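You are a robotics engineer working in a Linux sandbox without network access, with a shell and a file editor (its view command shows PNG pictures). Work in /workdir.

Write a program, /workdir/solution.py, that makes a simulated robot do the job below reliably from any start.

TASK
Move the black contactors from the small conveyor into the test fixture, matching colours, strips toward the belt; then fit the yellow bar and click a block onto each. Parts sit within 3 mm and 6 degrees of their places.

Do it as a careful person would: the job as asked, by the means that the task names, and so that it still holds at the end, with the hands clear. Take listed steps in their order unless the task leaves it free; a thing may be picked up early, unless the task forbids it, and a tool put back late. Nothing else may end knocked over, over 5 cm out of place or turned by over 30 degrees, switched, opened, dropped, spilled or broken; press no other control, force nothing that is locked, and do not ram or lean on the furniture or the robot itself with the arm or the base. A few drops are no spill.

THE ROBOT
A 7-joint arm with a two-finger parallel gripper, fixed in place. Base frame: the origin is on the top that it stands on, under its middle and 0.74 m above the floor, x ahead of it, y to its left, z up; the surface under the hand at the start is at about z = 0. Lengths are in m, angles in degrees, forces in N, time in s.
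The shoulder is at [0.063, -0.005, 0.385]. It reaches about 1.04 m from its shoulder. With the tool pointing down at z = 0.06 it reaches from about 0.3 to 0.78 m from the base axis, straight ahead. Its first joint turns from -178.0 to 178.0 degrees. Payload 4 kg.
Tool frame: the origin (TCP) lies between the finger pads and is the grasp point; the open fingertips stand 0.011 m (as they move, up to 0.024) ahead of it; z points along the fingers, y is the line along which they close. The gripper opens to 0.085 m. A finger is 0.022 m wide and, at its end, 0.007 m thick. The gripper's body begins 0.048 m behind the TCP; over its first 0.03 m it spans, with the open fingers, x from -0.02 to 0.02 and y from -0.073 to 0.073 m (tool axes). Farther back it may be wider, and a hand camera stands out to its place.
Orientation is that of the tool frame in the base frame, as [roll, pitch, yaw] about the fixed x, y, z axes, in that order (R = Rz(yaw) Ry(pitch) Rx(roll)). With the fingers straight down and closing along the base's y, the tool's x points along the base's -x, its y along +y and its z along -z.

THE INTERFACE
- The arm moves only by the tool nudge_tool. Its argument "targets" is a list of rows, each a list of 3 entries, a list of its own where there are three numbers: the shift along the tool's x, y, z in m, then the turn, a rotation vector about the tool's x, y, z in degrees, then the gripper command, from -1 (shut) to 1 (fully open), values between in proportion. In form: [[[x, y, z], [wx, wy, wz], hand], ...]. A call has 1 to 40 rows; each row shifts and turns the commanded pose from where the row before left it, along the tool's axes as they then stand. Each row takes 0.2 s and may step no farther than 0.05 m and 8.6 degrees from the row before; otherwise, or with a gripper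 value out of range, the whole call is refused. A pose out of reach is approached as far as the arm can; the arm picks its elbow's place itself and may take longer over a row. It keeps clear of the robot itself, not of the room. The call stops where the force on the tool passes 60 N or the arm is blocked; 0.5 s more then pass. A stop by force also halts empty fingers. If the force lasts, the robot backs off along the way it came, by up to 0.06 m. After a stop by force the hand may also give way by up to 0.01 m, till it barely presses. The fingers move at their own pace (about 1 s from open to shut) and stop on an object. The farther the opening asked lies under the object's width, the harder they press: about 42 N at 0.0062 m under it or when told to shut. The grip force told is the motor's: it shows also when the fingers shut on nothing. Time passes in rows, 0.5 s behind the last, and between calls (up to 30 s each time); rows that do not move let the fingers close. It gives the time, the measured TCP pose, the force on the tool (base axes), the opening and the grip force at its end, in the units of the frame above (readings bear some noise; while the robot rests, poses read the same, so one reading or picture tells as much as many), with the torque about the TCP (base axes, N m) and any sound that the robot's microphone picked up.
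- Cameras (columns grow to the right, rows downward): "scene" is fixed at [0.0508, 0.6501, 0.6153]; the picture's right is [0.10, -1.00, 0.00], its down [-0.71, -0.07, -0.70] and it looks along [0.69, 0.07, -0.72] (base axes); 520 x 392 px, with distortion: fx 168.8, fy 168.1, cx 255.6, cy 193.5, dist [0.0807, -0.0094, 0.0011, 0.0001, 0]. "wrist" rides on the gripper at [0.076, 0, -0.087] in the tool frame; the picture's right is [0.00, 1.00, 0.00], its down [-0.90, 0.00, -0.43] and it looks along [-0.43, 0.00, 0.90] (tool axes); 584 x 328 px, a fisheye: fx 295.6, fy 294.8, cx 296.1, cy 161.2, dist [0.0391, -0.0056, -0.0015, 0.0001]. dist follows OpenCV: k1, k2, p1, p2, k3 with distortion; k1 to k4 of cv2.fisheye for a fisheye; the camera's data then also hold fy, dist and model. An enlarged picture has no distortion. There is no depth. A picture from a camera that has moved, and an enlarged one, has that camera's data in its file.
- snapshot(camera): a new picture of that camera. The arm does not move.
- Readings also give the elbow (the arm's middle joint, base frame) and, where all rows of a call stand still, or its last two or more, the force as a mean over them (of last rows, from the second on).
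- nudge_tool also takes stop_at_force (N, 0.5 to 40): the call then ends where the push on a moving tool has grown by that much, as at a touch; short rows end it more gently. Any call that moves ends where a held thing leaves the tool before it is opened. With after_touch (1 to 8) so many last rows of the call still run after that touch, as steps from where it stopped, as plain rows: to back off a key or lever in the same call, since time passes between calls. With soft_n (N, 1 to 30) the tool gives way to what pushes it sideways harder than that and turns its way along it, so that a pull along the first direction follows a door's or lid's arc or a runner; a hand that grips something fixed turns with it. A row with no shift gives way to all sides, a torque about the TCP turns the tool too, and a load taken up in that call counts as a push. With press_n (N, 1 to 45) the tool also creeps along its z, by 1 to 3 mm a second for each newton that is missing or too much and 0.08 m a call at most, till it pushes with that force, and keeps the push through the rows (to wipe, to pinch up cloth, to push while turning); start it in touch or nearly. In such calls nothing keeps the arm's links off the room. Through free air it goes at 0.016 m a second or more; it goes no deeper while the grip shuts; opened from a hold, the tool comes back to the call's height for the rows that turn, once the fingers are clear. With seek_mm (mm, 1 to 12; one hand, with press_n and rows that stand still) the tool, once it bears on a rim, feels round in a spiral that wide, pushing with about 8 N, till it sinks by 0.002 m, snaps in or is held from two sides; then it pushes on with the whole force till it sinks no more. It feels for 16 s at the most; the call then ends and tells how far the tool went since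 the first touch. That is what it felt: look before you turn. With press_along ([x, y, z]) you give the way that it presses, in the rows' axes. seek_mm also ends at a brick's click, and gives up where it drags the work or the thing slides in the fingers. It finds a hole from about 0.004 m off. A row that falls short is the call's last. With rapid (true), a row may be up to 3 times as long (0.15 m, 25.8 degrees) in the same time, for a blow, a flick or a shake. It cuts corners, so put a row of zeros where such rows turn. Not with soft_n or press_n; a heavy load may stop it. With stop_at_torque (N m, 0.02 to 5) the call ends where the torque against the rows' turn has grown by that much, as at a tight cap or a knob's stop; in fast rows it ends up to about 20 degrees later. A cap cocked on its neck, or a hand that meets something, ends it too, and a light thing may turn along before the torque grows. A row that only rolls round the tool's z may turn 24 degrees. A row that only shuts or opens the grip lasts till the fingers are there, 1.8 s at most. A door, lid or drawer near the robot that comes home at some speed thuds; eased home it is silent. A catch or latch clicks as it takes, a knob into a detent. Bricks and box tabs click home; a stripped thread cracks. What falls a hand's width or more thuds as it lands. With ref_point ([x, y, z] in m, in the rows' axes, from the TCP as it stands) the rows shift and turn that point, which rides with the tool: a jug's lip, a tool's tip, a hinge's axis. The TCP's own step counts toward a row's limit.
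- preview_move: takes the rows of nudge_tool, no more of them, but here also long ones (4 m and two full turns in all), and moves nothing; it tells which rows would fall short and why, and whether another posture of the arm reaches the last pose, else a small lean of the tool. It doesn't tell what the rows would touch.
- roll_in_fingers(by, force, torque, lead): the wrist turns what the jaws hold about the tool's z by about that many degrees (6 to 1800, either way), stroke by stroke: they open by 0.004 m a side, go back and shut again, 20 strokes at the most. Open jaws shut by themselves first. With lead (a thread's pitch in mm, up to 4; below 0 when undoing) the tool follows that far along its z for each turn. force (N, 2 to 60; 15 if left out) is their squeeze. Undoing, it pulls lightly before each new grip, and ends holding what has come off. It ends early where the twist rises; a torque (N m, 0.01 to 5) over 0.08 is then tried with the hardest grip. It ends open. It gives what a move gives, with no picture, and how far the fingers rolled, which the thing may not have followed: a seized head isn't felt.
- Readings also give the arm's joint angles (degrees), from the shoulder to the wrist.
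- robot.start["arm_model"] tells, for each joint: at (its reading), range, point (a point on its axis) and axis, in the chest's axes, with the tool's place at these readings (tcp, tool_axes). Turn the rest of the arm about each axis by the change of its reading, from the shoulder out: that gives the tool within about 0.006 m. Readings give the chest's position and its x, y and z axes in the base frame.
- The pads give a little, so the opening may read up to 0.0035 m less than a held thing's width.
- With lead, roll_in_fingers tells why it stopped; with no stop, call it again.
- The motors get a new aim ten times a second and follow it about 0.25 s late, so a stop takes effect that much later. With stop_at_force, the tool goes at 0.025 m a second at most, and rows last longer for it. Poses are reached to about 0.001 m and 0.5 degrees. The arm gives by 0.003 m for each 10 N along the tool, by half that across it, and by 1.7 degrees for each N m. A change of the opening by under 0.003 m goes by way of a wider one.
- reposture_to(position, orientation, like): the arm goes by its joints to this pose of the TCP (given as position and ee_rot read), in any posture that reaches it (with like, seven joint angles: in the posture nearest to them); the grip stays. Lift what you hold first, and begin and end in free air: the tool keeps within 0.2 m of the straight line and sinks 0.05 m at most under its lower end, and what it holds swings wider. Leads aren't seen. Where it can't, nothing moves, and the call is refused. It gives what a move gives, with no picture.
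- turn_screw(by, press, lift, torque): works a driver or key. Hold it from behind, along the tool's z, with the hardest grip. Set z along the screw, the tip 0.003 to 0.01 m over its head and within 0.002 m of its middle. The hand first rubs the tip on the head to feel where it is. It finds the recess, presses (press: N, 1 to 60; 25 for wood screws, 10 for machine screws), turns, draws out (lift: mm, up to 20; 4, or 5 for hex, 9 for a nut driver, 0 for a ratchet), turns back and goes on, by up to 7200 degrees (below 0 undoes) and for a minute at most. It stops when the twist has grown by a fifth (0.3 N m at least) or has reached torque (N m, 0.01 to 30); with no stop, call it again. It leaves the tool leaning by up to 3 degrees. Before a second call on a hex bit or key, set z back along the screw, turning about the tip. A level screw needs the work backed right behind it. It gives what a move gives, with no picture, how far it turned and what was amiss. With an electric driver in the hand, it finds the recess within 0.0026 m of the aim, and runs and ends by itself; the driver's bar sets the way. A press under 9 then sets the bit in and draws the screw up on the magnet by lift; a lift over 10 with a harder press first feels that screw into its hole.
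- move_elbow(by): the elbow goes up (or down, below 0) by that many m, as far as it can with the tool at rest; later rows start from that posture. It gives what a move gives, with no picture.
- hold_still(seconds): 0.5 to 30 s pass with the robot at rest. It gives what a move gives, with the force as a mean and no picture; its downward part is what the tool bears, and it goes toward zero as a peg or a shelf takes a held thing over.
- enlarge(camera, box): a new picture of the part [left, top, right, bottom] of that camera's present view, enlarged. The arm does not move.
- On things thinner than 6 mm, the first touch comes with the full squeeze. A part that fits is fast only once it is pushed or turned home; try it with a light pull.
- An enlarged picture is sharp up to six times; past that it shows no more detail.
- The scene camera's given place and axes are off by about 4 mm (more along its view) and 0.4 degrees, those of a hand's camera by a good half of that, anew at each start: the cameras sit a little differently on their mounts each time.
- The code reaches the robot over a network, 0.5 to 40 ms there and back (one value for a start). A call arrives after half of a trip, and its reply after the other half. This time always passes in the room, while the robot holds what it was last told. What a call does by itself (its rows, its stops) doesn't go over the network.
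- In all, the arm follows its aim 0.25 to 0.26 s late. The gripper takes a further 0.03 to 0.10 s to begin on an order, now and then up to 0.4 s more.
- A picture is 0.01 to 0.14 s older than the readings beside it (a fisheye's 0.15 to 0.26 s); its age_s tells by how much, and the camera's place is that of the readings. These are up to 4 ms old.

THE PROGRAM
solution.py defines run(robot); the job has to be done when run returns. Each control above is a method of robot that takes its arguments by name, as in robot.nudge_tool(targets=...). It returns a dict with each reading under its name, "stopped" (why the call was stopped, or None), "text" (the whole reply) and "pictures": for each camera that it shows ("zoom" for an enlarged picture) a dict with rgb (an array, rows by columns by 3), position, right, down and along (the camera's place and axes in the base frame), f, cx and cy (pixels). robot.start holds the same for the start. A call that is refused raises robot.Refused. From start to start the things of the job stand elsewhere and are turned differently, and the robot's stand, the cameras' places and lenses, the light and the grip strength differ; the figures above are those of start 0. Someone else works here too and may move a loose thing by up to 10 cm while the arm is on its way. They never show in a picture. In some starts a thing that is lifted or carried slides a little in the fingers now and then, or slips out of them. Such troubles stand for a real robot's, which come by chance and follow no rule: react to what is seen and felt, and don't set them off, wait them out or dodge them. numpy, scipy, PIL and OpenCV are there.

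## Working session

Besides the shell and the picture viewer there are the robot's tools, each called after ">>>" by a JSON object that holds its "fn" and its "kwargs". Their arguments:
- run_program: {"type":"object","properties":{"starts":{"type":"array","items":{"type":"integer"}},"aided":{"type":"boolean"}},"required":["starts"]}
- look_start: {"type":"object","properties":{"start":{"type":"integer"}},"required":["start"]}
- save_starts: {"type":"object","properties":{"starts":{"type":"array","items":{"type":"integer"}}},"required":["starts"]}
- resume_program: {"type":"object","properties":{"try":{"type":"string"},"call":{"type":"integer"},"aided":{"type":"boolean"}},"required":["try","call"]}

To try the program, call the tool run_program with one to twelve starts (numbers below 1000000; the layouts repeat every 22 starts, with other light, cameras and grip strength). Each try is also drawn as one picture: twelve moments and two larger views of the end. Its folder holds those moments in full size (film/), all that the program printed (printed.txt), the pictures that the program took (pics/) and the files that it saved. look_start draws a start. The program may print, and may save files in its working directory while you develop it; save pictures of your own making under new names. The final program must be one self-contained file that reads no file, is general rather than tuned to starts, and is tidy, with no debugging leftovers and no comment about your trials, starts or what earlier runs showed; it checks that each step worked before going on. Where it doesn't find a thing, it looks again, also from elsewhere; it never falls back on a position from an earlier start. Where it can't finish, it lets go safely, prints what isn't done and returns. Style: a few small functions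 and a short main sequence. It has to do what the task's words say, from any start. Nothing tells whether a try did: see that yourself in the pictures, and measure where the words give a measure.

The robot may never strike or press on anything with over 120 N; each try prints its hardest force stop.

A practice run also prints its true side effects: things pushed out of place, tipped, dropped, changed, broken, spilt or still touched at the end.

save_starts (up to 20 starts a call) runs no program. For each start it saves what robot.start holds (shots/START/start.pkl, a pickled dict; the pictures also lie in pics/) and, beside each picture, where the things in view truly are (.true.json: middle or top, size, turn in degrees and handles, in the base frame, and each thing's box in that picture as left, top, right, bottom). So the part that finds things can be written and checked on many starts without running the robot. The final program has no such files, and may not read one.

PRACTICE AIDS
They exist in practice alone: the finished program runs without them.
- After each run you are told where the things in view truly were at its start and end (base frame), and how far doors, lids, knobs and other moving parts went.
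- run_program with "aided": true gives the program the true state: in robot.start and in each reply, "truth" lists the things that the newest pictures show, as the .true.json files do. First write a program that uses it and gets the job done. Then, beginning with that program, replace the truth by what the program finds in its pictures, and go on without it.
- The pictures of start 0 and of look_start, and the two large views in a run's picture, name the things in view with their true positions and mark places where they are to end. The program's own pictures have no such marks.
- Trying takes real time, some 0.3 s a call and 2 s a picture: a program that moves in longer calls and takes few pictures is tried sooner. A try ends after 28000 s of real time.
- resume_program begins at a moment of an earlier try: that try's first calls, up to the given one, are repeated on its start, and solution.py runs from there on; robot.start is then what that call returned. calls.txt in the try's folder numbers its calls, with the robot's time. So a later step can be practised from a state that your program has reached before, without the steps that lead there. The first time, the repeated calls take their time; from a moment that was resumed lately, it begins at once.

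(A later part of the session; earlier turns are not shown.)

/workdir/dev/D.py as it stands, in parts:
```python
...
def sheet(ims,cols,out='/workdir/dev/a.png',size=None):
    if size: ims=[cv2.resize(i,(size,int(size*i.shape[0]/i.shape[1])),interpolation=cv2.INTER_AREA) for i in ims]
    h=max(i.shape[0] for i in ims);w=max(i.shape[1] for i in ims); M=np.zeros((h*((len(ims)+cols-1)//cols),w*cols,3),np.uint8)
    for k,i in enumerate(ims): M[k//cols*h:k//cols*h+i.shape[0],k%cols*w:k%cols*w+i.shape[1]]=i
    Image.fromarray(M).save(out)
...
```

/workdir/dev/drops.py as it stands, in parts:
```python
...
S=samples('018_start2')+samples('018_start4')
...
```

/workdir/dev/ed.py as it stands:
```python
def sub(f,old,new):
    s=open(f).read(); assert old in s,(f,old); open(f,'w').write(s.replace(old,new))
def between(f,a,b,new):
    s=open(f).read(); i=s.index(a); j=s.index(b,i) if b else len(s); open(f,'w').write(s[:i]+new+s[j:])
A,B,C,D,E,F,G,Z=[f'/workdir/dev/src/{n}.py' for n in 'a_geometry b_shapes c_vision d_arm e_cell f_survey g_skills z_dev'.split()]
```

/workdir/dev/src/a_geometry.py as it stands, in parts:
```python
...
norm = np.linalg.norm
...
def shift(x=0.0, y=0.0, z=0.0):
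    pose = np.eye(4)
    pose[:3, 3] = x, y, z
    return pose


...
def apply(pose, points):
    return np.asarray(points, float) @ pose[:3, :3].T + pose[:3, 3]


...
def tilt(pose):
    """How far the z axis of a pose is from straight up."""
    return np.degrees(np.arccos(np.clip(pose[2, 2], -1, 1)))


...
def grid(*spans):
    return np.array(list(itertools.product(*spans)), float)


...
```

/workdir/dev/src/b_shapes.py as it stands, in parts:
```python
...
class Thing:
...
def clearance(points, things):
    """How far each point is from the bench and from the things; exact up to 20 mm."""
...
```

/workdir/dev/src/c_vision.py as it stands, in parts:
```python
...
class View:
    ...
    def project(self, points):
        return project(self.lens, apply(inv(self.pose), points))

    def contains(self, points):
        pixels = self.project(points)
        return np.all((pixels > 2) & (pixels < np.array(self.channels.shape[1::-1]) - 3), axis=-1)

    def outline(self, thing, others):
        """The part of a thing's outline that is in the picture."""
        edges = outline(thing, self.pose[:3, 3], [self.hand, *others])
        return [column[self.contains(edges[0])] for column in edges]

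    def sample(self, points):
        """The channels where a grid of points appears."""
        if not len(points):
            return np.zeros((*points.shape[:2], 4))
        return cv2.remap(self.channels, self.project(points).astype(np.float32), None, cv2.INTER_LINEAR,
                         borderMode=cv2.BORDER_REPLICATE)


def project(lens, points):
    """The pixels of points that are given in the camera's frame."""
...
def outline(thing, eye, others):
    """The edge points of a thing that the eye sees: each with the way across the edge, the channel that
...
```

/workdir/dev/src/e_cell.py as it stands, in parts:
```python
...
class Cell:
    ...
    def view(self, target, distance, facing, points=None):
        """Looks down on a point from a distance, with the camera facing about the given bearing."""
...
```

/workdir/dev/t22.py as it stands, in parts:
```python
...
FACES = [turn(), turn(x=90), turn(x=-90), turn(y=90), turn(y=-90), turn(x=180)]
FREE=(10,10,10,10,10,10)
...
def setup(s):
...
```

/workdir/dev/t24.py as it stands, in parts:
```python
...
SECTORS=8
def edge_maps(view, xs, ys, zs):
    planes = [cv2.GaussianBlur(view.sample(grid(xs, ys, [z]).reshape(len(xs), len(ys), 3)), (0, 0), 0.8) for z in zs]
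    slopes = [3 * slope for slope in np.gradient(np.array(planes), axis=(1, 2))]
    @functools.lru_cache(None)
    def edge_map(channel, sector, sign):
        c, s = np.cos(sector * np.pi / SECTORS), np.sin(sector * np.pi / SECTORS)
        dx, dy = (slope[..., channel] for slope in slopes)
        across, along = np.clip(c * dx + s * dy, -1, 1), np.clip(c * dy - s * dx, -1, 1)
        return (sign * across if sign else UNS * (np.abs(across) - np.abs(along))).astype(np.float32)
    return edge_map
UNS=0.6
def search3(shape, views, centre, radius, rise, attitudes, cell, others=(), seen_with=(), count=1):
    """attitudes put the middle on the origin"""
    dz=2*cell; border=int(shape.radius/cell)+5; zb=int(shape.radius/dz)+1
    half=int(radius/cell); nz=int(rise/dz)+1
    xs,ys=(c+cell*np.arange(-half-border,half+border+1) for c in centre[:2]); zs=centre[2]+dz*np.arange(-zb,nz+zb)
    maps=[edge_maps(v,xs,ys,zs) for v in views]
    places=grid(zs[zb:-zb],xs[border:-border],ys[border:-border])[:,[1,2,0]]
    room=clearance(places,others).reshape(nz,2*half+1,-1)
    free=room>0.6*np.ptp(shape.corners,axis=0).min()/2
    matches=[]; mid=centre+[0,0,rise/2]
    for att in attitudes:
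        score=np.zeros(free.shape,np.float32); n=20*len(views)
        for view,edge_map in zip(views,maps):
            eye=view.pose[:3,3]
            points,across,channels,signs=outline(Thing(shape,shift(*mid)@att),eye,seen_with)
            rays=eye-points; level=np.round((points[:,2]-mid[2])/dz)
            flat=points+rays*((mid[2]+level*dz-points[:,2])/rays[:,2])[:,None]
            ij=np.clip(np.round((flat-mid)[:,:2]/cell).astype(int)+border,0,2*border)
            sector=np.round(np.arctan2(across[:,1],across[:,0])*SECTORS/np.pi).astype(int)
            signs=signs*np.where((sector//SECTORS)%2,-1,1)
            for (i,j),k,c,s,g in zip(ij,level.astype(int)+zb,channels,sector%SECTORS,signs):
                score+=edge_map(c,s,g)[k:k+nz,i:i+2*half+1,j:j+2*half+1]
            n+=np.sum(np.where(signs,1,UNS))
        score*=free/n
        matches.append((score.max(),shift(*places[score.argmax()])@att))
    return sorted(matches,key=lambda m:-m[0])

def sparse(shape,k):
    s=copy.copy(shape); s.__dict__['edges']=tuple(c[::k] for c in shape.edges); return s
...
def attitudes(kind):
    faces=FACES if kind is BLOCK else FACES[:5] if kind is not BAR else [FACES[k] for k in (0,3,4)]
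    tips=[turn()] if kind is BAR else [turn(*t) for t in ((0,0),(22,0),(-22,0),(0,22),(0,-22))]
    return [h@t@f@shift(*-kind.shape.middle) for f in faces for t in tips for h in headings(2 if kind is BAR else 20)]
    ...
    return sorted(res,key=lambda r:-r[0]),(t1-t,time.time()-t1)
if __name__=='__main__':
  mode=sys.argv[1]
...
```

```bash
cd /workdir && export OMP_NUM_THREADS=1 OPENBLAS_NUM_THREADS=1; (timeout 570 python3 dev/t24.py far 0 2 3 4 5 6 7 9 > /tmp/o1.txt 2>&1 &) ; timeout 560 python3 dev/t24.py far 10 11 12 13 14 16 17 18 ; sleep 15; cat /tmp/o1.txt
```

```text
10 blue  tilt 83 [15. 18.] 0.44 0.57(0.32#3) d5 t87 | 0.26 0.29(0.32#2) d12 t79 | 0.23 0.29(0.30#4) d23 t92 | 0.22 0.38(0.37#0) d57 t100
11 red c tilt 21 [16. 21.] 0.69 0.84(0.41#0) d2 t19 | 0.69 0.84(0.37#4) d2 t19 | 0.34 0.35(0.36#5) d5 t102 | 0.27 0.29(0.37#3) d3 t80
12 blue  tilt 90 [16. 21.] 0.57 0.72(0.27#2) d1 t90 | 0.26 0.13(0.27#3) d55 t109 | 0.25 0.27(0.29#1) d61 t111 | 0.24 0.34(0.29#0) d60 t109
13 red c tilt 72 [15. 19.] 0.63 0.76(0.55#0) d1 t72 | 0.61 0.77(0.45#2) d2 t72 | 0.46 0.66(0.43#3) d12 t122 | 0.42 0.52(0.50#1) d11 t22
14 red c tilt 90 [16. 22.] 0.54 0.62(0.36#0) d1 t91 | 0.48 0.54(0.32#5) d4 t97 | 0.47 0.50(0.32#4) d5 t97 | 0.35 0.43(0.33#3) d12 t94
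16 block tilt 90 [24. 13.] 0.25 0.28(0.30#1) d11 t30 | 0.24 0.29(0.29#3) d26 t62 | 0.23 0.28(0.29#5) d14 t74 | 0.20 0.24(0.33#0) d17 t94
17 block tilt 20 [25. 16.] 0.36 0.49(0.36#0) d28 t86 | 0.34 0.44(0.30#3) d29 t76 | 0.32 0.42(0.33#1) d27 t94 | 0.25 0.30(0.30#4) d78 t83
18 block tilt 90 [24. 15.] 0.32 0.44(0.31#5) d22 t112 | 0.29 0.36(0.31#2) d18 t71 | 0.28 0.34(0.32#0) d55 t84 | 0.26 0.49(0.31#4) d56 t80
0 blue  tilt 64 [14. 18.] 0.63 0.73(0.31#0) d2 t64 | 0.62 0.74(0.28#4) d2 t64 | 0.37 0.54(0.30#1) d8 t88 | 0.37 0.52(0.28#3) d9 t93
2 blue  tilt 96 [16. 17.] 0.25 0.44(0.31#0) d46 t97 | 0.25 0.43(0.30#1) d46 t117 | 0.24 0.28(0.27#5) d58 t73 | 0.20 0.32(0.28#4) d16 t80
3 red c tilt 32 [16. 16.] 0.62 0.78(0.41#3) d2 t33 | 0.52 0.68(0.53#0) d6 t20 | 0.47 0.62(0.42#2) d7 t115 | 0.41 0.47(0.40#4) d10 t110
4 red c tilt 8 [15. 22.] 0.65 0.94(0.31#3) d1 t8 | 0.65 0.93(0.30#4) d1 t8 | 0.65 0.94(0.32#2) d1 t8 | 0.65 0.94(0.36#0) d1 t8
5 block tilt 180 [23. 11.] 0.23 0.31(0.32#2) d10 t37 | 0.22 0.30(0.31#4) d11 t23 | 0.21 0.30(0.30#5) d10 t93 | 0.20 0.29(0.33#0) d17 t7
6 block tilt 180 [22. 19.] 0.30 0.38(0.36#0) d110 t87 | 0.25 0.39(0.30#4) d105 t113 | 0.24 0.33(0.30#1) d111 t93 | 0.23 0.29(0.30#5) d112 t88
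7 block tilt 180 [27. 16.] 0.35 0.59(0.31#1) d12 t93 | 0.32 0.42(0.30#4) d31 t25 | 0.30 0.58(0.30#3) d124 t70 | 0.29 0.44(0.30#5) d13 t97
9 bar tilt 0 [38. 16.] 0.84 0.94(0.65#0) d1 t0 | 0.45 0.60(0.44#5) d91 t92 | 0.44 0.53(0.52#1) d10 t91 | 0.43 0.50(0.48#2) d11 t90
```

```bash
cd /workdir && python3 - <<'P'
import sys; sys.path.insert(0,'dev')
from ed import *
f='/workdir/dev/t24.py'
sub(f,'''def edge_maps(view, xs, ys, zs):
    planes = [cv2.GaussianBlur(view.sample(grid(xs, ys, [z]).reshape(len(xs), len(ys), 3)), (0, 0), 0.8) for z in zs]
    slopes = [3 * slope for slope in np.gradient(np.array(planes), axis=(1, 2))]
''','''def unexplained(view, things):
    mask, eye = np.ones(view.channels.shape[:2], np.float32), view.pose[:3, 3]
    for thing in things:
        points, across = view.outline(thing, [o for o in things if o is not thing])[:2]
        along = np.cross(across, points - eye) / norm(points - eye, axis=1, keepdims=True)
        for a, b, d in zip(view.project(points - 4 * along), view.project(points + 4 * along), norm(points - eye, axis=1)):
            cv2.line(mask, a.astype(int), b.astype(int), FADE, int(WID * view.lens["f"] / d) + 1)
    return mask
FADE=float(os.environ.get('FADE',0.3)); WID=float(os.environ.get('WID',7))
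def edge_maps(view, xs, ys, zs, others):
    mask=unexplained(view,others); v2=copy.copy(view); v2.channels=np.dstack([mask]*4)
    grids=[grid(xs, ys, [z]).reshape(len(xs), len(ys), 3) for z in zs]
    planes = [cv2.GaussianBlur(view.sample(g), (0, 0), 0.8) for g in grids]
    weight=np.array([v2.sample(g)[...,0]*view.contains(g) for g in grids])
    slopes = [3 * slope for slope in np.gradient(np.array(planes), axis=(1, 2))]
''')
sub(f,"return (sign * across if sign else UNS * (np.abs(across) - np.abs(along))).astype(np.float32)","return (weight*(sign * across if sign else UNS * (np.abs(across) - np.abs(along)))).astype(np.float32)")
sub(f,"edge_maps(v,xs,ys,zs)","edge_maps(v,xs,ys,zs,others)")
P
python3 - <<'P'
import sys; sys.path.insert(0,'/workdir/dev')
from t24 import *
ims=[]
for i in (2,6,18):
    far,near,others=setup(S[i])
    for v in (far[0],near[0]):
        m=unexplained(v,others); im=(255*(v.lens['rgb']/255)**.65); im[...,1]*=0.4+0.6*m; ims.append(im.astype(np.uint8))
sheet(ims[::2]+ims[1::2],3,size=450)
P
export OMP_NUM_THREADS=1 OPENBLAS_NUM_THREADS=1; (timeout 500 python3 dev/t24.py near 6 7 18 17 16 5 2 12 > /tmp/o1.txt 2>&1 &) ; timeout 500 python3 dev/t24.py far 2 5 6 7 10 12 16 17 18 ; cat /tmp/o1.txt
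```

```text
2 blue  tilt 96 [16. 16.] 0.22 0.21(0.16#4) d66 t75 | 0.22 0.42(0.16#2) d6 t112 | 0.21 0.30(0.16#5) d45 t83 | 0.20 0.32(0.18#0) d16 t80
5 block tilt 180 [24.  9.] 0.23 0.31(0.32#2) d10 t37 | 0.22 0.30(0.31#4) d11 t23 | 0.21 0.30(0.30#5) d10 t93 | 0.20 0.29(0.33#0) d17 t7
6 block tilt 180 [27. 13.] 0.28 0.39(0.24#2) d10 t74 | 0.25 0.36(0.24#1) d22 t77 | 0.22 0.35(0.23#5) d19 t27 | 0.22 0.33(0.23#3) d20 t23
7 block tilt 180 [26. 14.] 0.30 0.40(0.21#3) d115 t102 | 0.25 0.45(0.22#2) d12 t131 | 0.24 0.36(0.20#5) d117 t161 | 0.21 0.41(0.21#4) d118 t104
10 blue  tilt 83 [18. 18.] 0.36 0.39(0.19#5) d8 t11 | 0.27 0.19(0.20#2) d75 t74 | 0.26 0.27(0.19#3) d14 t80 | 0.21 0.28(0.19#4) d53 t98
12 blue  tilt 90 [19. 20.] 0.26 0.23(0.18#2) d64 t110 | 0.26 0.27(0.18#3) d81 t74 | 0.24 0.34(0.19#1) d60 t109 | 0.23 0.22(0.20#0) d12 t90
16 block tilt 90 [24. 10.] 0.34 0.42(0.27#1) d5 t88 | 0.29 0.36(0.26#3) d5 t86 | 0.25 0.32(0.29#0) d18 t92 | 0.24 0.28(0.26#4) d11 t30
17 block tilt 20 [25. 11.] 0.55 0.61(0.27#1) d1 t20 | 0.55 0.61(0.26#3) d1 t20 | 0.33 0.40(0.25#4) d81 t96 | 0.32 0.42(0.26#2) d27 t94
18 block tilt 90 [23. 14.] 0.35 0.48(0.19#4) d33 t96 | 0.27 0.33(0.23#0) d37 t85 | 0.25 0.29(0.17#5) d47 t87 | 0.25 0.29(0.20#3) d30 t97
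6 block tilt 180 [7. 7.] 0.24 0.27(0.23#0) d21 t89 | 0.22 0.27(0.23#2) d17 t121 | 0.20 0.22(0.23#1) d23 t82 | 0.19 0.22(0.21#4) d23 t86
7 block tilt 180 [7. 9.] 0.40 0.58(0.18#1) d16 t98 | 0.24 0.32(0.18#2) d19 t110 | 0.24 0.31(0.17#4) d13 t17 | 0.23 0.28(0.20#0) d17 t26
18 block tilt 90 [ 6. 14.] 0.58 0.71(0.16#1) d1 t90 | 0.28 0.34(0.17#0) d5 t90 | 0.27 0.29(0.14#5) d32 t79 | 0.24 0.27(0.14#4) d8 t73
17 block tilt 20 [ 7. 13.] 0.62 0.69(0.34#0) d1 t21 | 0.62 0.69(0.25#3) d1 t21 | 0.62 0.69(0.25#2) d1 t21 | 0.37 0.46(0.23#5) d1 t20
16 block tilt 90 [8. 9.] 0.50 0.57(0.30#3) d1 t86 | 0.27 0.29(0.29#4) d4 t21 | 0.27 0.32(0.29#5) d3 t99 | 0.24 0.28(0.31#1) d19 t112
5 block tilt 180 [8. 9.] 0.49 0.58(0.34#1) d1 t178 | 0.49 0.58(0.34#2) d1 t178 | 0.49 0.58(0.35#0) d1 t178 | 0.20 0.21(0.32#4) d12 t88
2 blue  tilt 96 [ 9. 19.] 0.66 0.80(0.19#1) d1 t96 | 0.65 0.80(0.18#3) d1 t96 | 0.29 0.33(0.18#4) d10 t117 | 0.27 0.28(0.18#2) d13 t80
12 blue  tilt 90 [ 9. 19.] 0.65 0.76(0.19#0) d1 t90 | 0.34 0.31(0.16#3) d13 t105 | 0.32 0.27(0.15#4) d13 t105 | 0.31 0.24(0.17#1) d12 t89
```

View /workdir/dev/a.png

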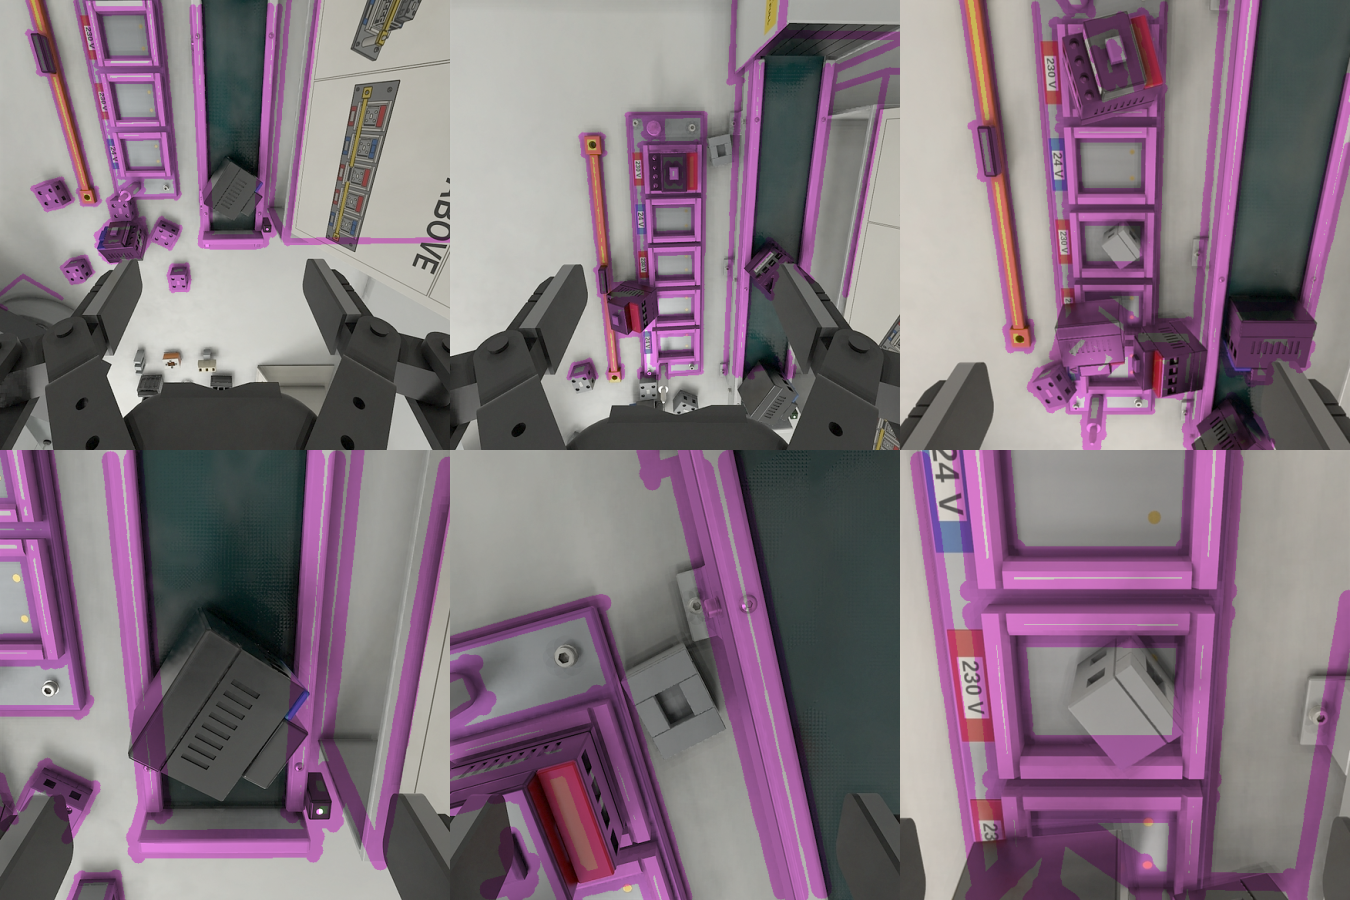

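```bash
cd /workdir && cat > dev/t25.py <<'P'
from drops import *
from t22 import setup, resting, FACES, FREE
from t24 import sparse, attitudes, climb, quality
import copy, D
SECTORS=16
LO=float(os.environ.get('LO',.04)); HI=float(os.environ.get('HI',.12)); OPP=float(os.environ.get('OPP',.5)); MEAN=float(os.environ.get('MEAN',1)); SP=float(os.environ.get('SP',1))
def edge_maps(view, points, spread):
    pixels=view.project(points).astype(np.float32)
    size=2*int(spread*view.lens['f']/norm(points.mean((0,1))-view.pose[:3,3]))+1
    smooth=cv2.GaussianBlur(view.channels,(0,0),0.8)
    dy,dx=np.gradient(smooth,axis=(0,1))
    strength=np.clip((np.hypot(dx,dy)-LO)/HI,0,1); angle=np.arctan2(dy,dx)
    kernel=cv2.getStructuringElement(cv2.MORPH_ELLIPSE,(size,size))
    found=np.array([cv2.blur(cv2.dilate(cv2.blur(strength*np.clip((np.cos(angle-2*np.pi*k/SECTORS)-0.88)/0.08,0,1).astype(np.float32),(2,2)),kernel),(size//2*2+1,)*2) for k in range(SECTORS)])
    mean=found.mean(0)
    @functools.lru_cache(None)
    def edge_map(channel, sector, signed):
        a,b=found[sector,...,channel],found[(sector+SECTORS//2)%SECTORS,...,channel]
        m=(np.maximum(a,OPP*b*(channel==0)) if signed else UNS*np.maximum(a,b))-MEAN*mean[...,channel]
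        return cv2.remap(m,pixels,None,cv2.INTER_NEAREST)
    return edge_map
UNS=float(os.environ.get('UNS',.7))
def search3(shape, views, centre, radius, rise, attitudes, cell, others=(), seen_with=(), count=1):
    dz=2*cell; border=int(shape.radius/cell)+5; zb=int(shape.radius/dz)+1
    half=int(radius/cell); nz=int(rise/dz)+1
    xs,ys=(c+cell*np.arange(-half-border,half+border+1) for c in centre[:2]); zs=centre[2]+dz*np.arange(-zb,nz+zb)
    vol=grid(zs,xs,ys)[:,[1,2,0]].reshape(-1,len(ys),3)
    maps=[edge_maps(v,vol,SP*cell) for v in views]
    places=grid(zs[zb:-zb],xs[border:-border],ys[border:-border])[:,[1,2,0]]
    room=clearance(places,others).reshape(nz,2*half+1,-1)
    free=room>0.6*np.ptp(shape.corners,axis=0).min()/2
    matches=[]; mid=centre+[0,0,rise/2]
    for att in attitudes:
        score=np.zeros(free.shape,np.float32); n=20*len(views)
        for view,edge_map in zip(views,maps):
            eye=view.pose[:3,3]
            points,across,channels,signs=outline(Thing(shape,shift(*mid)@att),eye,seen_with)
            rays=eye-points; level=np.round((points[:,2]-mid[2])/dz)
            flat=points+rays*((mid[2]+level*dz-points[:,2])/rays[:,2])[:,None]
            ij=np.clip(np.round((flat-mid)[:,:2]/cell).astype(int)+border,0,2*border)
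            d=(view.project(points+across)-view.project(points))*np.where(signs,signs,1)[:,None]
            sector=np.round(np.arctan2(d[:,1],d[:,0])*SECTORS/2/np.pi).astype(int)%SECTORS
            for (i,j),k,c,s,g in zip(ij,level.astype(int)+zb,channels,sector,signs!=0):
                score+=edge_map(c,s,g).reshape(len(zs),len(xs),-1)[k:k+nz,i:i+2*half+1,j:j+2*half+1]
            n+=np.sum(np.where(signs,1,UNS))
        score*=free/n
        matches.append((score.max(),shift(*places[score.argmax()])@att))
    return sorted(matches,key=lambda m:-m[0])
if __name__=='__main__':
  mode=sys.argv[1]; out=[]
  for i in map(int,sys.argv[2:]):
    s=S[i]; far,near,others=setup(s); true=np.array(s['true']['centre'])*1000; kind=s['kind']; cell=min(3,kind.shape.radius/13); t=time.time()
    if mode=='far': M=search3(sparse(kind.shape,3),far,s['where']*[1,1,0]+[0,0,10],80,100,attitudes(kind),cell,others)
    else: M=search3(sparse(kind.shape,3),near,true+np.random.default_rng(i).uniform(-10,10,3)-[0,0,20],20,40,attitudes(kind),cell,others)
    M=[(sc,Thing(kind.shape,p)) for sc,p in M[:60] if clearance(apply(p,kind.shape.skin),others).min()>-10]
    good=[k for k,(sc,th) in enumerate(M) if norm(th.middle-true)<7 and abs(tilt(th.pose)-s['true']['tilt'])<23]
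    print(i,kind.name[:5],'tilt',s['true']['tilt'],'%.0fs'%(time.time()-t),'RANK',good[:1],' | '.join('%.2f d%.0f t%.0f'%(sc,norm(th.middle-true),tilt(th.pose)) for sc,th in M[:4]),flush=True)
P
export OMP_NUM_THREADS=1 OPENBLAS_NUM_THREADS=1; (timeout 500 python3 dev/t25.py near 6 7 18 17 16 5 0 2 3 4 10 11 12 13 14 > /tmp/o1.txt 2>&1 &) ; timeout 560 python3 dev/t25.py far 6 7 18 17 16 5 0 2 3 10 12 13 14; cat /tmp/o1.txt
```

```text
6 block tilt 180 23s RANK [] 0.27 d125 t90 | 0.26 d125 t90 | 0.26 d128 t90 | 0.25 d125 t90
7 block tilt 180 24s RANK [3] 0.28 d30 t90 | 0.28 d30 t90 | 0.28 d56 t90 | 0.27 d4 t158
18 block tilt 90 24s RANK [43] 0.26 d67 t90 | 0.26 d67 t90 | 0.26 d42 t90 | 0.26 d43 t90
17 block tilt 20 24s RANK [15] 0.27 d77 t90 | 0.27 d75 t90 | 0.25 d52 t90 | 0.25 d79 t90
16 block tilt 90 24s RANK [1] 0.26 d14 t90 | 0.26 d7 t90 | 0.26 d4 t90 | 0.26 d5 t90
5 block tilt 180 23s RANK [0] 0.25 d4 t158 | 0.24 d6 t158 | 0.23 d10 t90 | 0.22 d12 t68
0 blue  tilt 64 19s RANK [0] 0.31 d3 t68 | 0.24 d18 t90 | 0.24 d8 t112 | 0.23 d13 t112
2 blue  tilt 96 18s RANK [3] 0.24 d51 t112 | 0.23 d45 t90 | 0.22 d47 t90 | 0.21 d7 t90
3 red c tilt 32 17s RANK [0] 0.36 d4 t22 | 0.31 d3 t68 | 0.31 d7 t112 | 0.29 d7 t112
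10 blue  tilt 83 16s RANK [0] 0.27 d5 t90 | 0.25 d8 t90 | 0.24 d4 t90 | 0.23 d14 t112
12 blue  tilt 90 16s RANK [0] 0.27 d1 t90 | 0.25 d7 t112 | 0.23 d12 t112 | 0.23 d10 t112
13 red c tilt 72 16s RANK [0] 0.39 d4 t68 | 0.34 d3 t68 | 0.33 d8 t90 | 0.33 d8 t22
14 red c tilt 90 17s RANK [0] 0.28 d3 t90 | 0.26 d82 t90 | 0.25 d12 t90 | 0.25 d83 t90
6 block tilt 180 8s RANK [0] 0.18 d6 t158 | 0.18 d2 t180 | 0.18 d6 t158 | 0.18 d18 t68
7 block tilt 180 9s RANK [6] 0.27 d29 t68 | 0.27 d29 t68 | 0.27 d30 t68 | 0.26 d29 t68
18 block tilt 90 8s RANK [3] 0.24 d24 t68 | 0.23 d27 t68 | 0.23 d17 t68 | 0.23 d2 t90
17 block tilt 20 8s RANK [0] 0.21 d2 t22 | 0.21 d2 t22 | 0.21 d2 t22 | 0.20 d2 t22
16 block tilt 90 9s RANK [0] 0.28 d1 t90 | 0.28 d1 t90 | 0.23 d2 t90 | 0.23 d1 t90
5 block tilt 180 9s RANK [0] 0.26 d0 t180 | 0.25 d0 t180 | 0.24 d0 t180 | 0.24 d0 t180
0 blue  tilt 64 12s RANK [0] 0.29 d2 t68 | 0.23 d2 t68 | 0.20 d13 t90 | 0.20 d9 t112
2 blue  tilt 96 12s RANK [0] 0.17 d5 t90 | 0.17 d5 t90 | 0.17 d11 t90 | 0.15 d5 t90
3 red c tilt 32 12s RANK [0] 0.27 d5 t22 | 0.22 d8 t112 | 0.21 d5 t22 | 0.20 d9 t68
4 red c tilt 8 13s RANK [0] 0.19 d5 t0 | 0.16 d14 t22 | 0.15 d12 t90 | 0.15 d9 t22
10 blue  tilt 83 12s RANK [0] 0.23 d3 t90 | 0.19 d8 t90 | 0.19 d7 t68 | 0.17 d11 t90
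11 red c tilt 21 12s RANK [0] 0.24 d5 t22 | 0.19 d7 t112 | 0.19 d5 t22 | 0.19 d3 t0
12 blue  tilt 90 13s RANK [0] 0.24 d2 t90 | 0.19 d2 t90 | 0.18 d5 t22 | 0.18 d4 t90
13 red c tilt 72 11s RANK [0] 0.28 d3 t68 | 0.24 d10 t90 | 0.23 d8 t90 | 0.22 d2 t68
14 red c tilt 90 12s RANK [0] 0.22 d4 t90 | 0.20 d2 t90 | 0.19 d11 t90 | 0.19 d10 t112
```

```bash
cd /workdir && ls && wc -l dev/src/*.py && cat dev/build.sh && cat dev/src/a_geometry.py dev/src/b_shapes.py
```

```text
__pycache__
dev
pics
runs
shots
solution.py
start0
   68 dev/src/a_geometry.py
  186 dev/src/b_shapes.py
  209 dev/src/c_vision.py
  102 dev/src/d_arm.py
   66 dev/src/e_cell.py
  103 dev/src/f_survey.py
  233 dev/src/g_skills.py
   58 dev/src/z_dev.py
 1025 total
#!/bin/bash
cd /workdir; python3 - <<'P'
import glob
open('solution.py','w').write('\n'.join(open(f).read() for f in sorted(glob.glob('dev/src/*.py'))))
P
python3 -m py_compile solution.py && wc -l solution.py
"""Loads the contactors from the belt into the test fixture, fits the clamping bar and clicks on the blocks.

Lengths are in mm and angles in degrees; poses are 4 x 4 matrices in the base frame.
"""
import functools
import itertools
from dataclasses import dataclass

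import cv2
import numpy as np
from scipy.spatial.transform import Rotation

inv = np.linalg.inv
norm = np.linalg.norm


class Trouble(Exception):
    """A step did not work."""


# ---------------------------------------------------------------- poses

def shift(x=0.0, y=0.0, z=0.0):
    pose = np.eye(4)
    pose[:3, 3] = x, y, z
    return pose


def turn(x=0.0, y=0.0, z=0.0):
    pose = np.eye(4)
    pose[:3, :3] = cv2.Rodrigues(np.radians([x, y, z]))[0]
    return pose


def rotvec(pose):
    return Rotation.from_matrix(pose[:3, :3]).as_rotvec(degrees=True)


def apply(pose, points):
    return np.asarray(points, float) @ pose[:3, :3].T + pose[:3, 3]


def nudged(pose, step):
    """The pose after a shift and a turn (six numbers) in its own axes."""
    return pose @ shift(*step[:3]) @ turn(*step[3:])


def tilt(pose):
    """How far the z axis of a pose is from straight up."""
    return np.degrees(np.arccos(np.clip(pose[2, 2], -1, 1)))


def apart(first, second, points):
    """How far the points move at most from one pose to the other."""
    return norm(apply(first, points) - apply(second, points), axis=1).max()


def grid(*spans):
    return np.array(list(itertools.product(*spans)), float)


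def bearing(vector):
    return np.degrees(np.arctan2(vector[1], vector[0]))


def wrap(angle):
    return (angle + 180) % 360 - 180


# ---------------------------------------------------------------- shapes

# How a colour ranks in each picture channel: brightness, redness, blueness, and red or blue.
COLOURS = {"black": (0, 0, 0, 0), "grey": (1, 0, 0, 0), "bench": (2, 0, 0, 0), "white": (3, 0, 0, 0),
           "red": (1, 9, 0, 0), "blue": (1, 0, 9, 0), "yellow": (1, 0, -9, 0), "label": (1, 0, 0, 9)}


def box(x, y, z, colour, disc=False):
    """A box from its three ranges, where a single number spans from minus to plus."""
    ranges = [(-r, r) if np.isscalar(r) else sorted(r) for r in (x, y, z)]
    return *np.transpose(ranges), COLOURS[colour], disc


def spot(x, y, z, radius, colour):
    """A round mark or hole on a face that looks up."""
    return box((x - radius, x + radius), (y - radius, y + radius), (z - 0.1, z + 0.05), colour, disc=True)


class Shape:
    """A rigid body made of coloured boxes."""

    def __init__(self, *boxes):
        self.low, self.high, self.colour, self.disc = (np.array(column) for column in zip(*boxes))
        self.centres, self.halves = (self.high + self.low) / 2, (self.high - self.low) / 2
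        self.corners = np.array(list(itertools.product(*zip(self.low.min(0), self.high.max(0)))))
        self.middle = self.corners.mean(0)
        self.radius = norm(self.corners[0] - self.middle)

    def distance(self, points):
        """How far each point is from the body; negative inside it."""
        over = np.abs(points[:, None] - self.centres) - self.halves
        return (norm(np.maximum(over, 0), axis=2) + np.minimum(over.max(2), 0)).min(1)

    def cast(self, eye, points):
        """Where the rays from the eye to the points first meet the body (1 at the point), and its colour there."""
        rays = (points - eye)[:, None] + 1e-9
        ends = (self.low - eye) / rays, (self.high - eye) / rays
        enter, leave = np.minimum(*ends).max(2), np.maximum(*ends).min(2)
        hit = (enter < leave) & (enter > 0)
        if self.disc.any():
            offsets = eye + enter[:, self.disc, None] * rays - self.centres[self.disc]
            hit[:, self.disc] &= norm(offsets[..., :2], axis=2) < self.halves[self.disc, 0]
        enter = np.where(hit, enter, np.inf)
        return enter.min(1), self.colour[enter.argmin(1)]

    def edges(self):
        """Points on the body's outer edges, and the edges' directions there."""
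        points, directions = [], []
        for centre, half, disc in zip(self.centres, self.halves, self.disc):
            if disc:
                angles = np.arange(14) * np.pi / 7
                ring = np.c_[np.cos(angles), np.sin(angles), 0 * angles]
                points += list(centre + half * (ring + [0, 0, 1]))
                directions += list(np.cross([0, 0, 1], ring))
                continue
            for axis in np.flatnonzero(half > 1.5):
                count = int(np.clip(half[axis] / 1.3, 4, 60))
                spans = [[-1, 1] if size > 0.5 else [0] for size in half]
                spans[axis] = np.linspace(-1, 1, count + 2)[1:-1]
                for place in itertools.product(*spans):
                    points.append(centre + half * place)
                    directions.append(np.eye(3)[axis])
        points, directions = np.array(points), np.array(directions)
        outer = self.distance(points) > -0.2
        return points[outer], directions[outer]

    def skin(self):
        """Points spread over the body's surface, for judging its clearance."""
        points = []
        for centre, half in zip(self.centres, self.halves):
            if half.min() > 0.5:
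                spacing = np.clip(1.2 * half.min(), 6, 16)
                grid = np.array(list(itertools.product(*(np.linspace(-1, 1, 2 + int(2 * h / spacing)) for h in half))))
                points += list(centre + half * grid[np.abs(grid).max(1) == 1])
        return np.array(points)


@dataclass(eq=False)
class Thing:
    shape: Shape
    pose: np.ndarray

    @property
    def middle(self):
        return apply(self.pose, self.shape.middle)


class Part(Thing):
    def __init__(self, kind, pose):
        super().__init__(kind.shape, pose)
        self.kind = kind


def clearance(points, things):
    """How far each point is from the bench and from the things; exact up to 20 mm."""
    gaps = points[:, 2].copy()
    for thing in things:
        local = apply(inv(thing.pose), points)
        near = (np.abs(local - thing.shape.middle) < thing.shape.corners[-1] - thing.shape.middle + 20).all(1)
        if near.any():
            gaps[near] = np.minimum(gaps[near], thing.shape.distance(local[near]))
    return gaps


# The parts stand on their origin, with y along the fixture's row and x toward the belt once they are in place.

@dataclass(eq=False)
class Kind:
    """A kind of part and how it is gripped."""
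    name: str
    shape: Shape
    turns: tuple  # the turns about z that leave it looking the same
    widths: dict  # its width between the fingers, by their turn about z
    pivot: float  # the height at which the pads bear
    depth: float  # how far the fingertips go beyond that
    hover: float  # from how high over its seat it is lowered in


def contactor(colour, *extras):
    return Shape(box(28.9, 22.4, (0, 12), "black"), box(28.5, 22, (12, 44), "black"), box(14.9, 22, (44, 56.8), "black"),
                 box(5, 7, (56.8, 61), "grey"), box((15.6, 28.4), 22.1, (44, 46.4), colour),
                 box((-15.2, -15), 19, (47, 55.5), "white"),
                 *(spot(-22.3, y, 44, 3.1, "black") for y in (-16.5, -5.5, 5.5, 16.5)), *extras)


RED = Kind("red contactor", contactor("red"), (0,), {90: 58, 0: 45}, 32, 12, 16)
BLUE = Kind("blue contactor", contactor("blue", box((17, 27), 9, (46.3, 52.7), "blue")), (0,), {90: 58, 0: 45}, 32, 12, 16)
BLOCK = Kind("block", Shape(
    box(13.75, 17.75, (0, 24), "grey"), box(2.4, 5, (24, 24.6), "white"), box(5.5, 7.5, 0.1, "black"),
    *(spot(x, y, 24, 3.2, "black") for x in (-8.8, 8.8) for y in (-8.8, 8.8)),
    *(box((13.65 * s, 13.85 * s), (5.5 * t, 12.5 * t), (10, 16), "black") for s in (-1, 1) for t in (-1, 1))),
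    (0, 180), {0: 36, 90: 28}, 16, 8, 10)
BAR = Kind("bar", Shape(
    box(5.4, 179, (0, 9.9), "yellow"), box(5.5, 19.7, (9.9, 24.8), "black"),
    *(box(9.9, (179 * s, 201 * s), (0, 9.9), "yellow") for s in (-1, 1))),
    (0, 180), {90: 12}, 21, 5, 30)

# The fixture's frame lies on the bench under its middle pocket.
POCKETS = (-140, -70, 0, 70, 140)
FLOOR, BELT = 10, 60
BAR_SEAT = shift(-22.2, 0, 55)
BLOCK_SEAT = shift(z=57)


def markings(y):
    return [box((-53.45, -40), (y - 22.15, y + 22.15), (FLOOR, FLOOR + 0.2), "label"),
            box((-51.3, -42), (y - 12.2, y + 12.2), (FLOOR + 0.2, FLOOR + 0.4), "white"),
            *(spot(18.1, y + side, FLOOR - 0.2, 1.9, "yellow") for side in (-11.1, 11.1))]


def rims(y):
    return [*(box((30 * s, 37.9 * s), (y - 31.35, y + 31.35), (FLOOR, 22), "white") for s in (-1, 1)),
            *(box(30, (y + 23.5 * s, y + 31.35 * s), (FLOOR, 22), "white") for s in (-1, 1))]


ROW = Shape(*(piece for y in POCKETS for piece in markings(y)[:2] + rims(y)))
MARKINGS = Shape(*(mark for y in POCKETS for mark in markings(y)))
FIXTURE = Shape(box((-54.5, 41.3), 208, (0, FLOOR - 0.3), "grey"), *(rim for y in POCKETS for rim in rims(y)),
                *(box((-22.2 - r, -22.2 + r), (y - r, y + r), z, "white")
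                  for y in (-190.4, 190.4) for r, z in ((8, (FLOOR, 55)), (3, (55, 76)))))
CONVEYOR = Shape(box((88, 174), (-276, 300), (0, 54), "white"), box((96, 166), (-274, 300), (54, BELT), "black"),
                 box((88, 96), (-243, 300), (54, 66), "white"), box((166, 174), (-243, 300), (54, 66), "white"),
                 box((86, 175), (-252, -243), (54, 86), "white"), box((174, 186), (-240, -226), (54, 78), "black"),
                 box((78, 182), (250, 400), (0, 150), "white"), box((198, 420), 235, (0, 110), "bench"))
LEAFLET, LEAFLET_POSE = Shape(box((0, 60), 235, (0, 340), "bench")), shift(198, 0, 110) @ turn(y=35)
STAND = Shape(box((-90, 121), (-130, 222), (68, 101), "black"), box((-90, 121), 110, (0, 68), "grey"),
              box((5, 115), 55, (101, 440), "white"), box((-75, 5), (130, 210), (101, 900), "black"))


def fingertip(opening):
    """How far the fingertips stand ahead of the TCP."""
    return np.sqrt(57.15 ** 2 - (opening / 2 - 5.5) ** 2) - 32.5


@functools.lru_cache(None)
def hand(opening):
    tip, pad = fingertip(opening), opening / 2
    fingers = [box(x, (side * pad, side * (pad + thick)), (tip - back, tip - front), "black")
               for side in (-1, 1) for x, thick, back, front in ((11, 7, 38, 0), (14, 14, 42, 18), (14, 23, 46, 32), (20, 31, 70, 43))]
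    return Shape(*fingers, box(20, max(pad + 31, 64), (-100, -48), "black"), box(38, 42, (-150, -62), "black"),
                 box((38, 102), 25, (-130, -72), "black"), box((-66, -38), 28, (-130, -76), "black"),
                 box((-46, 95), 46, (-310, -140), "white"))
```

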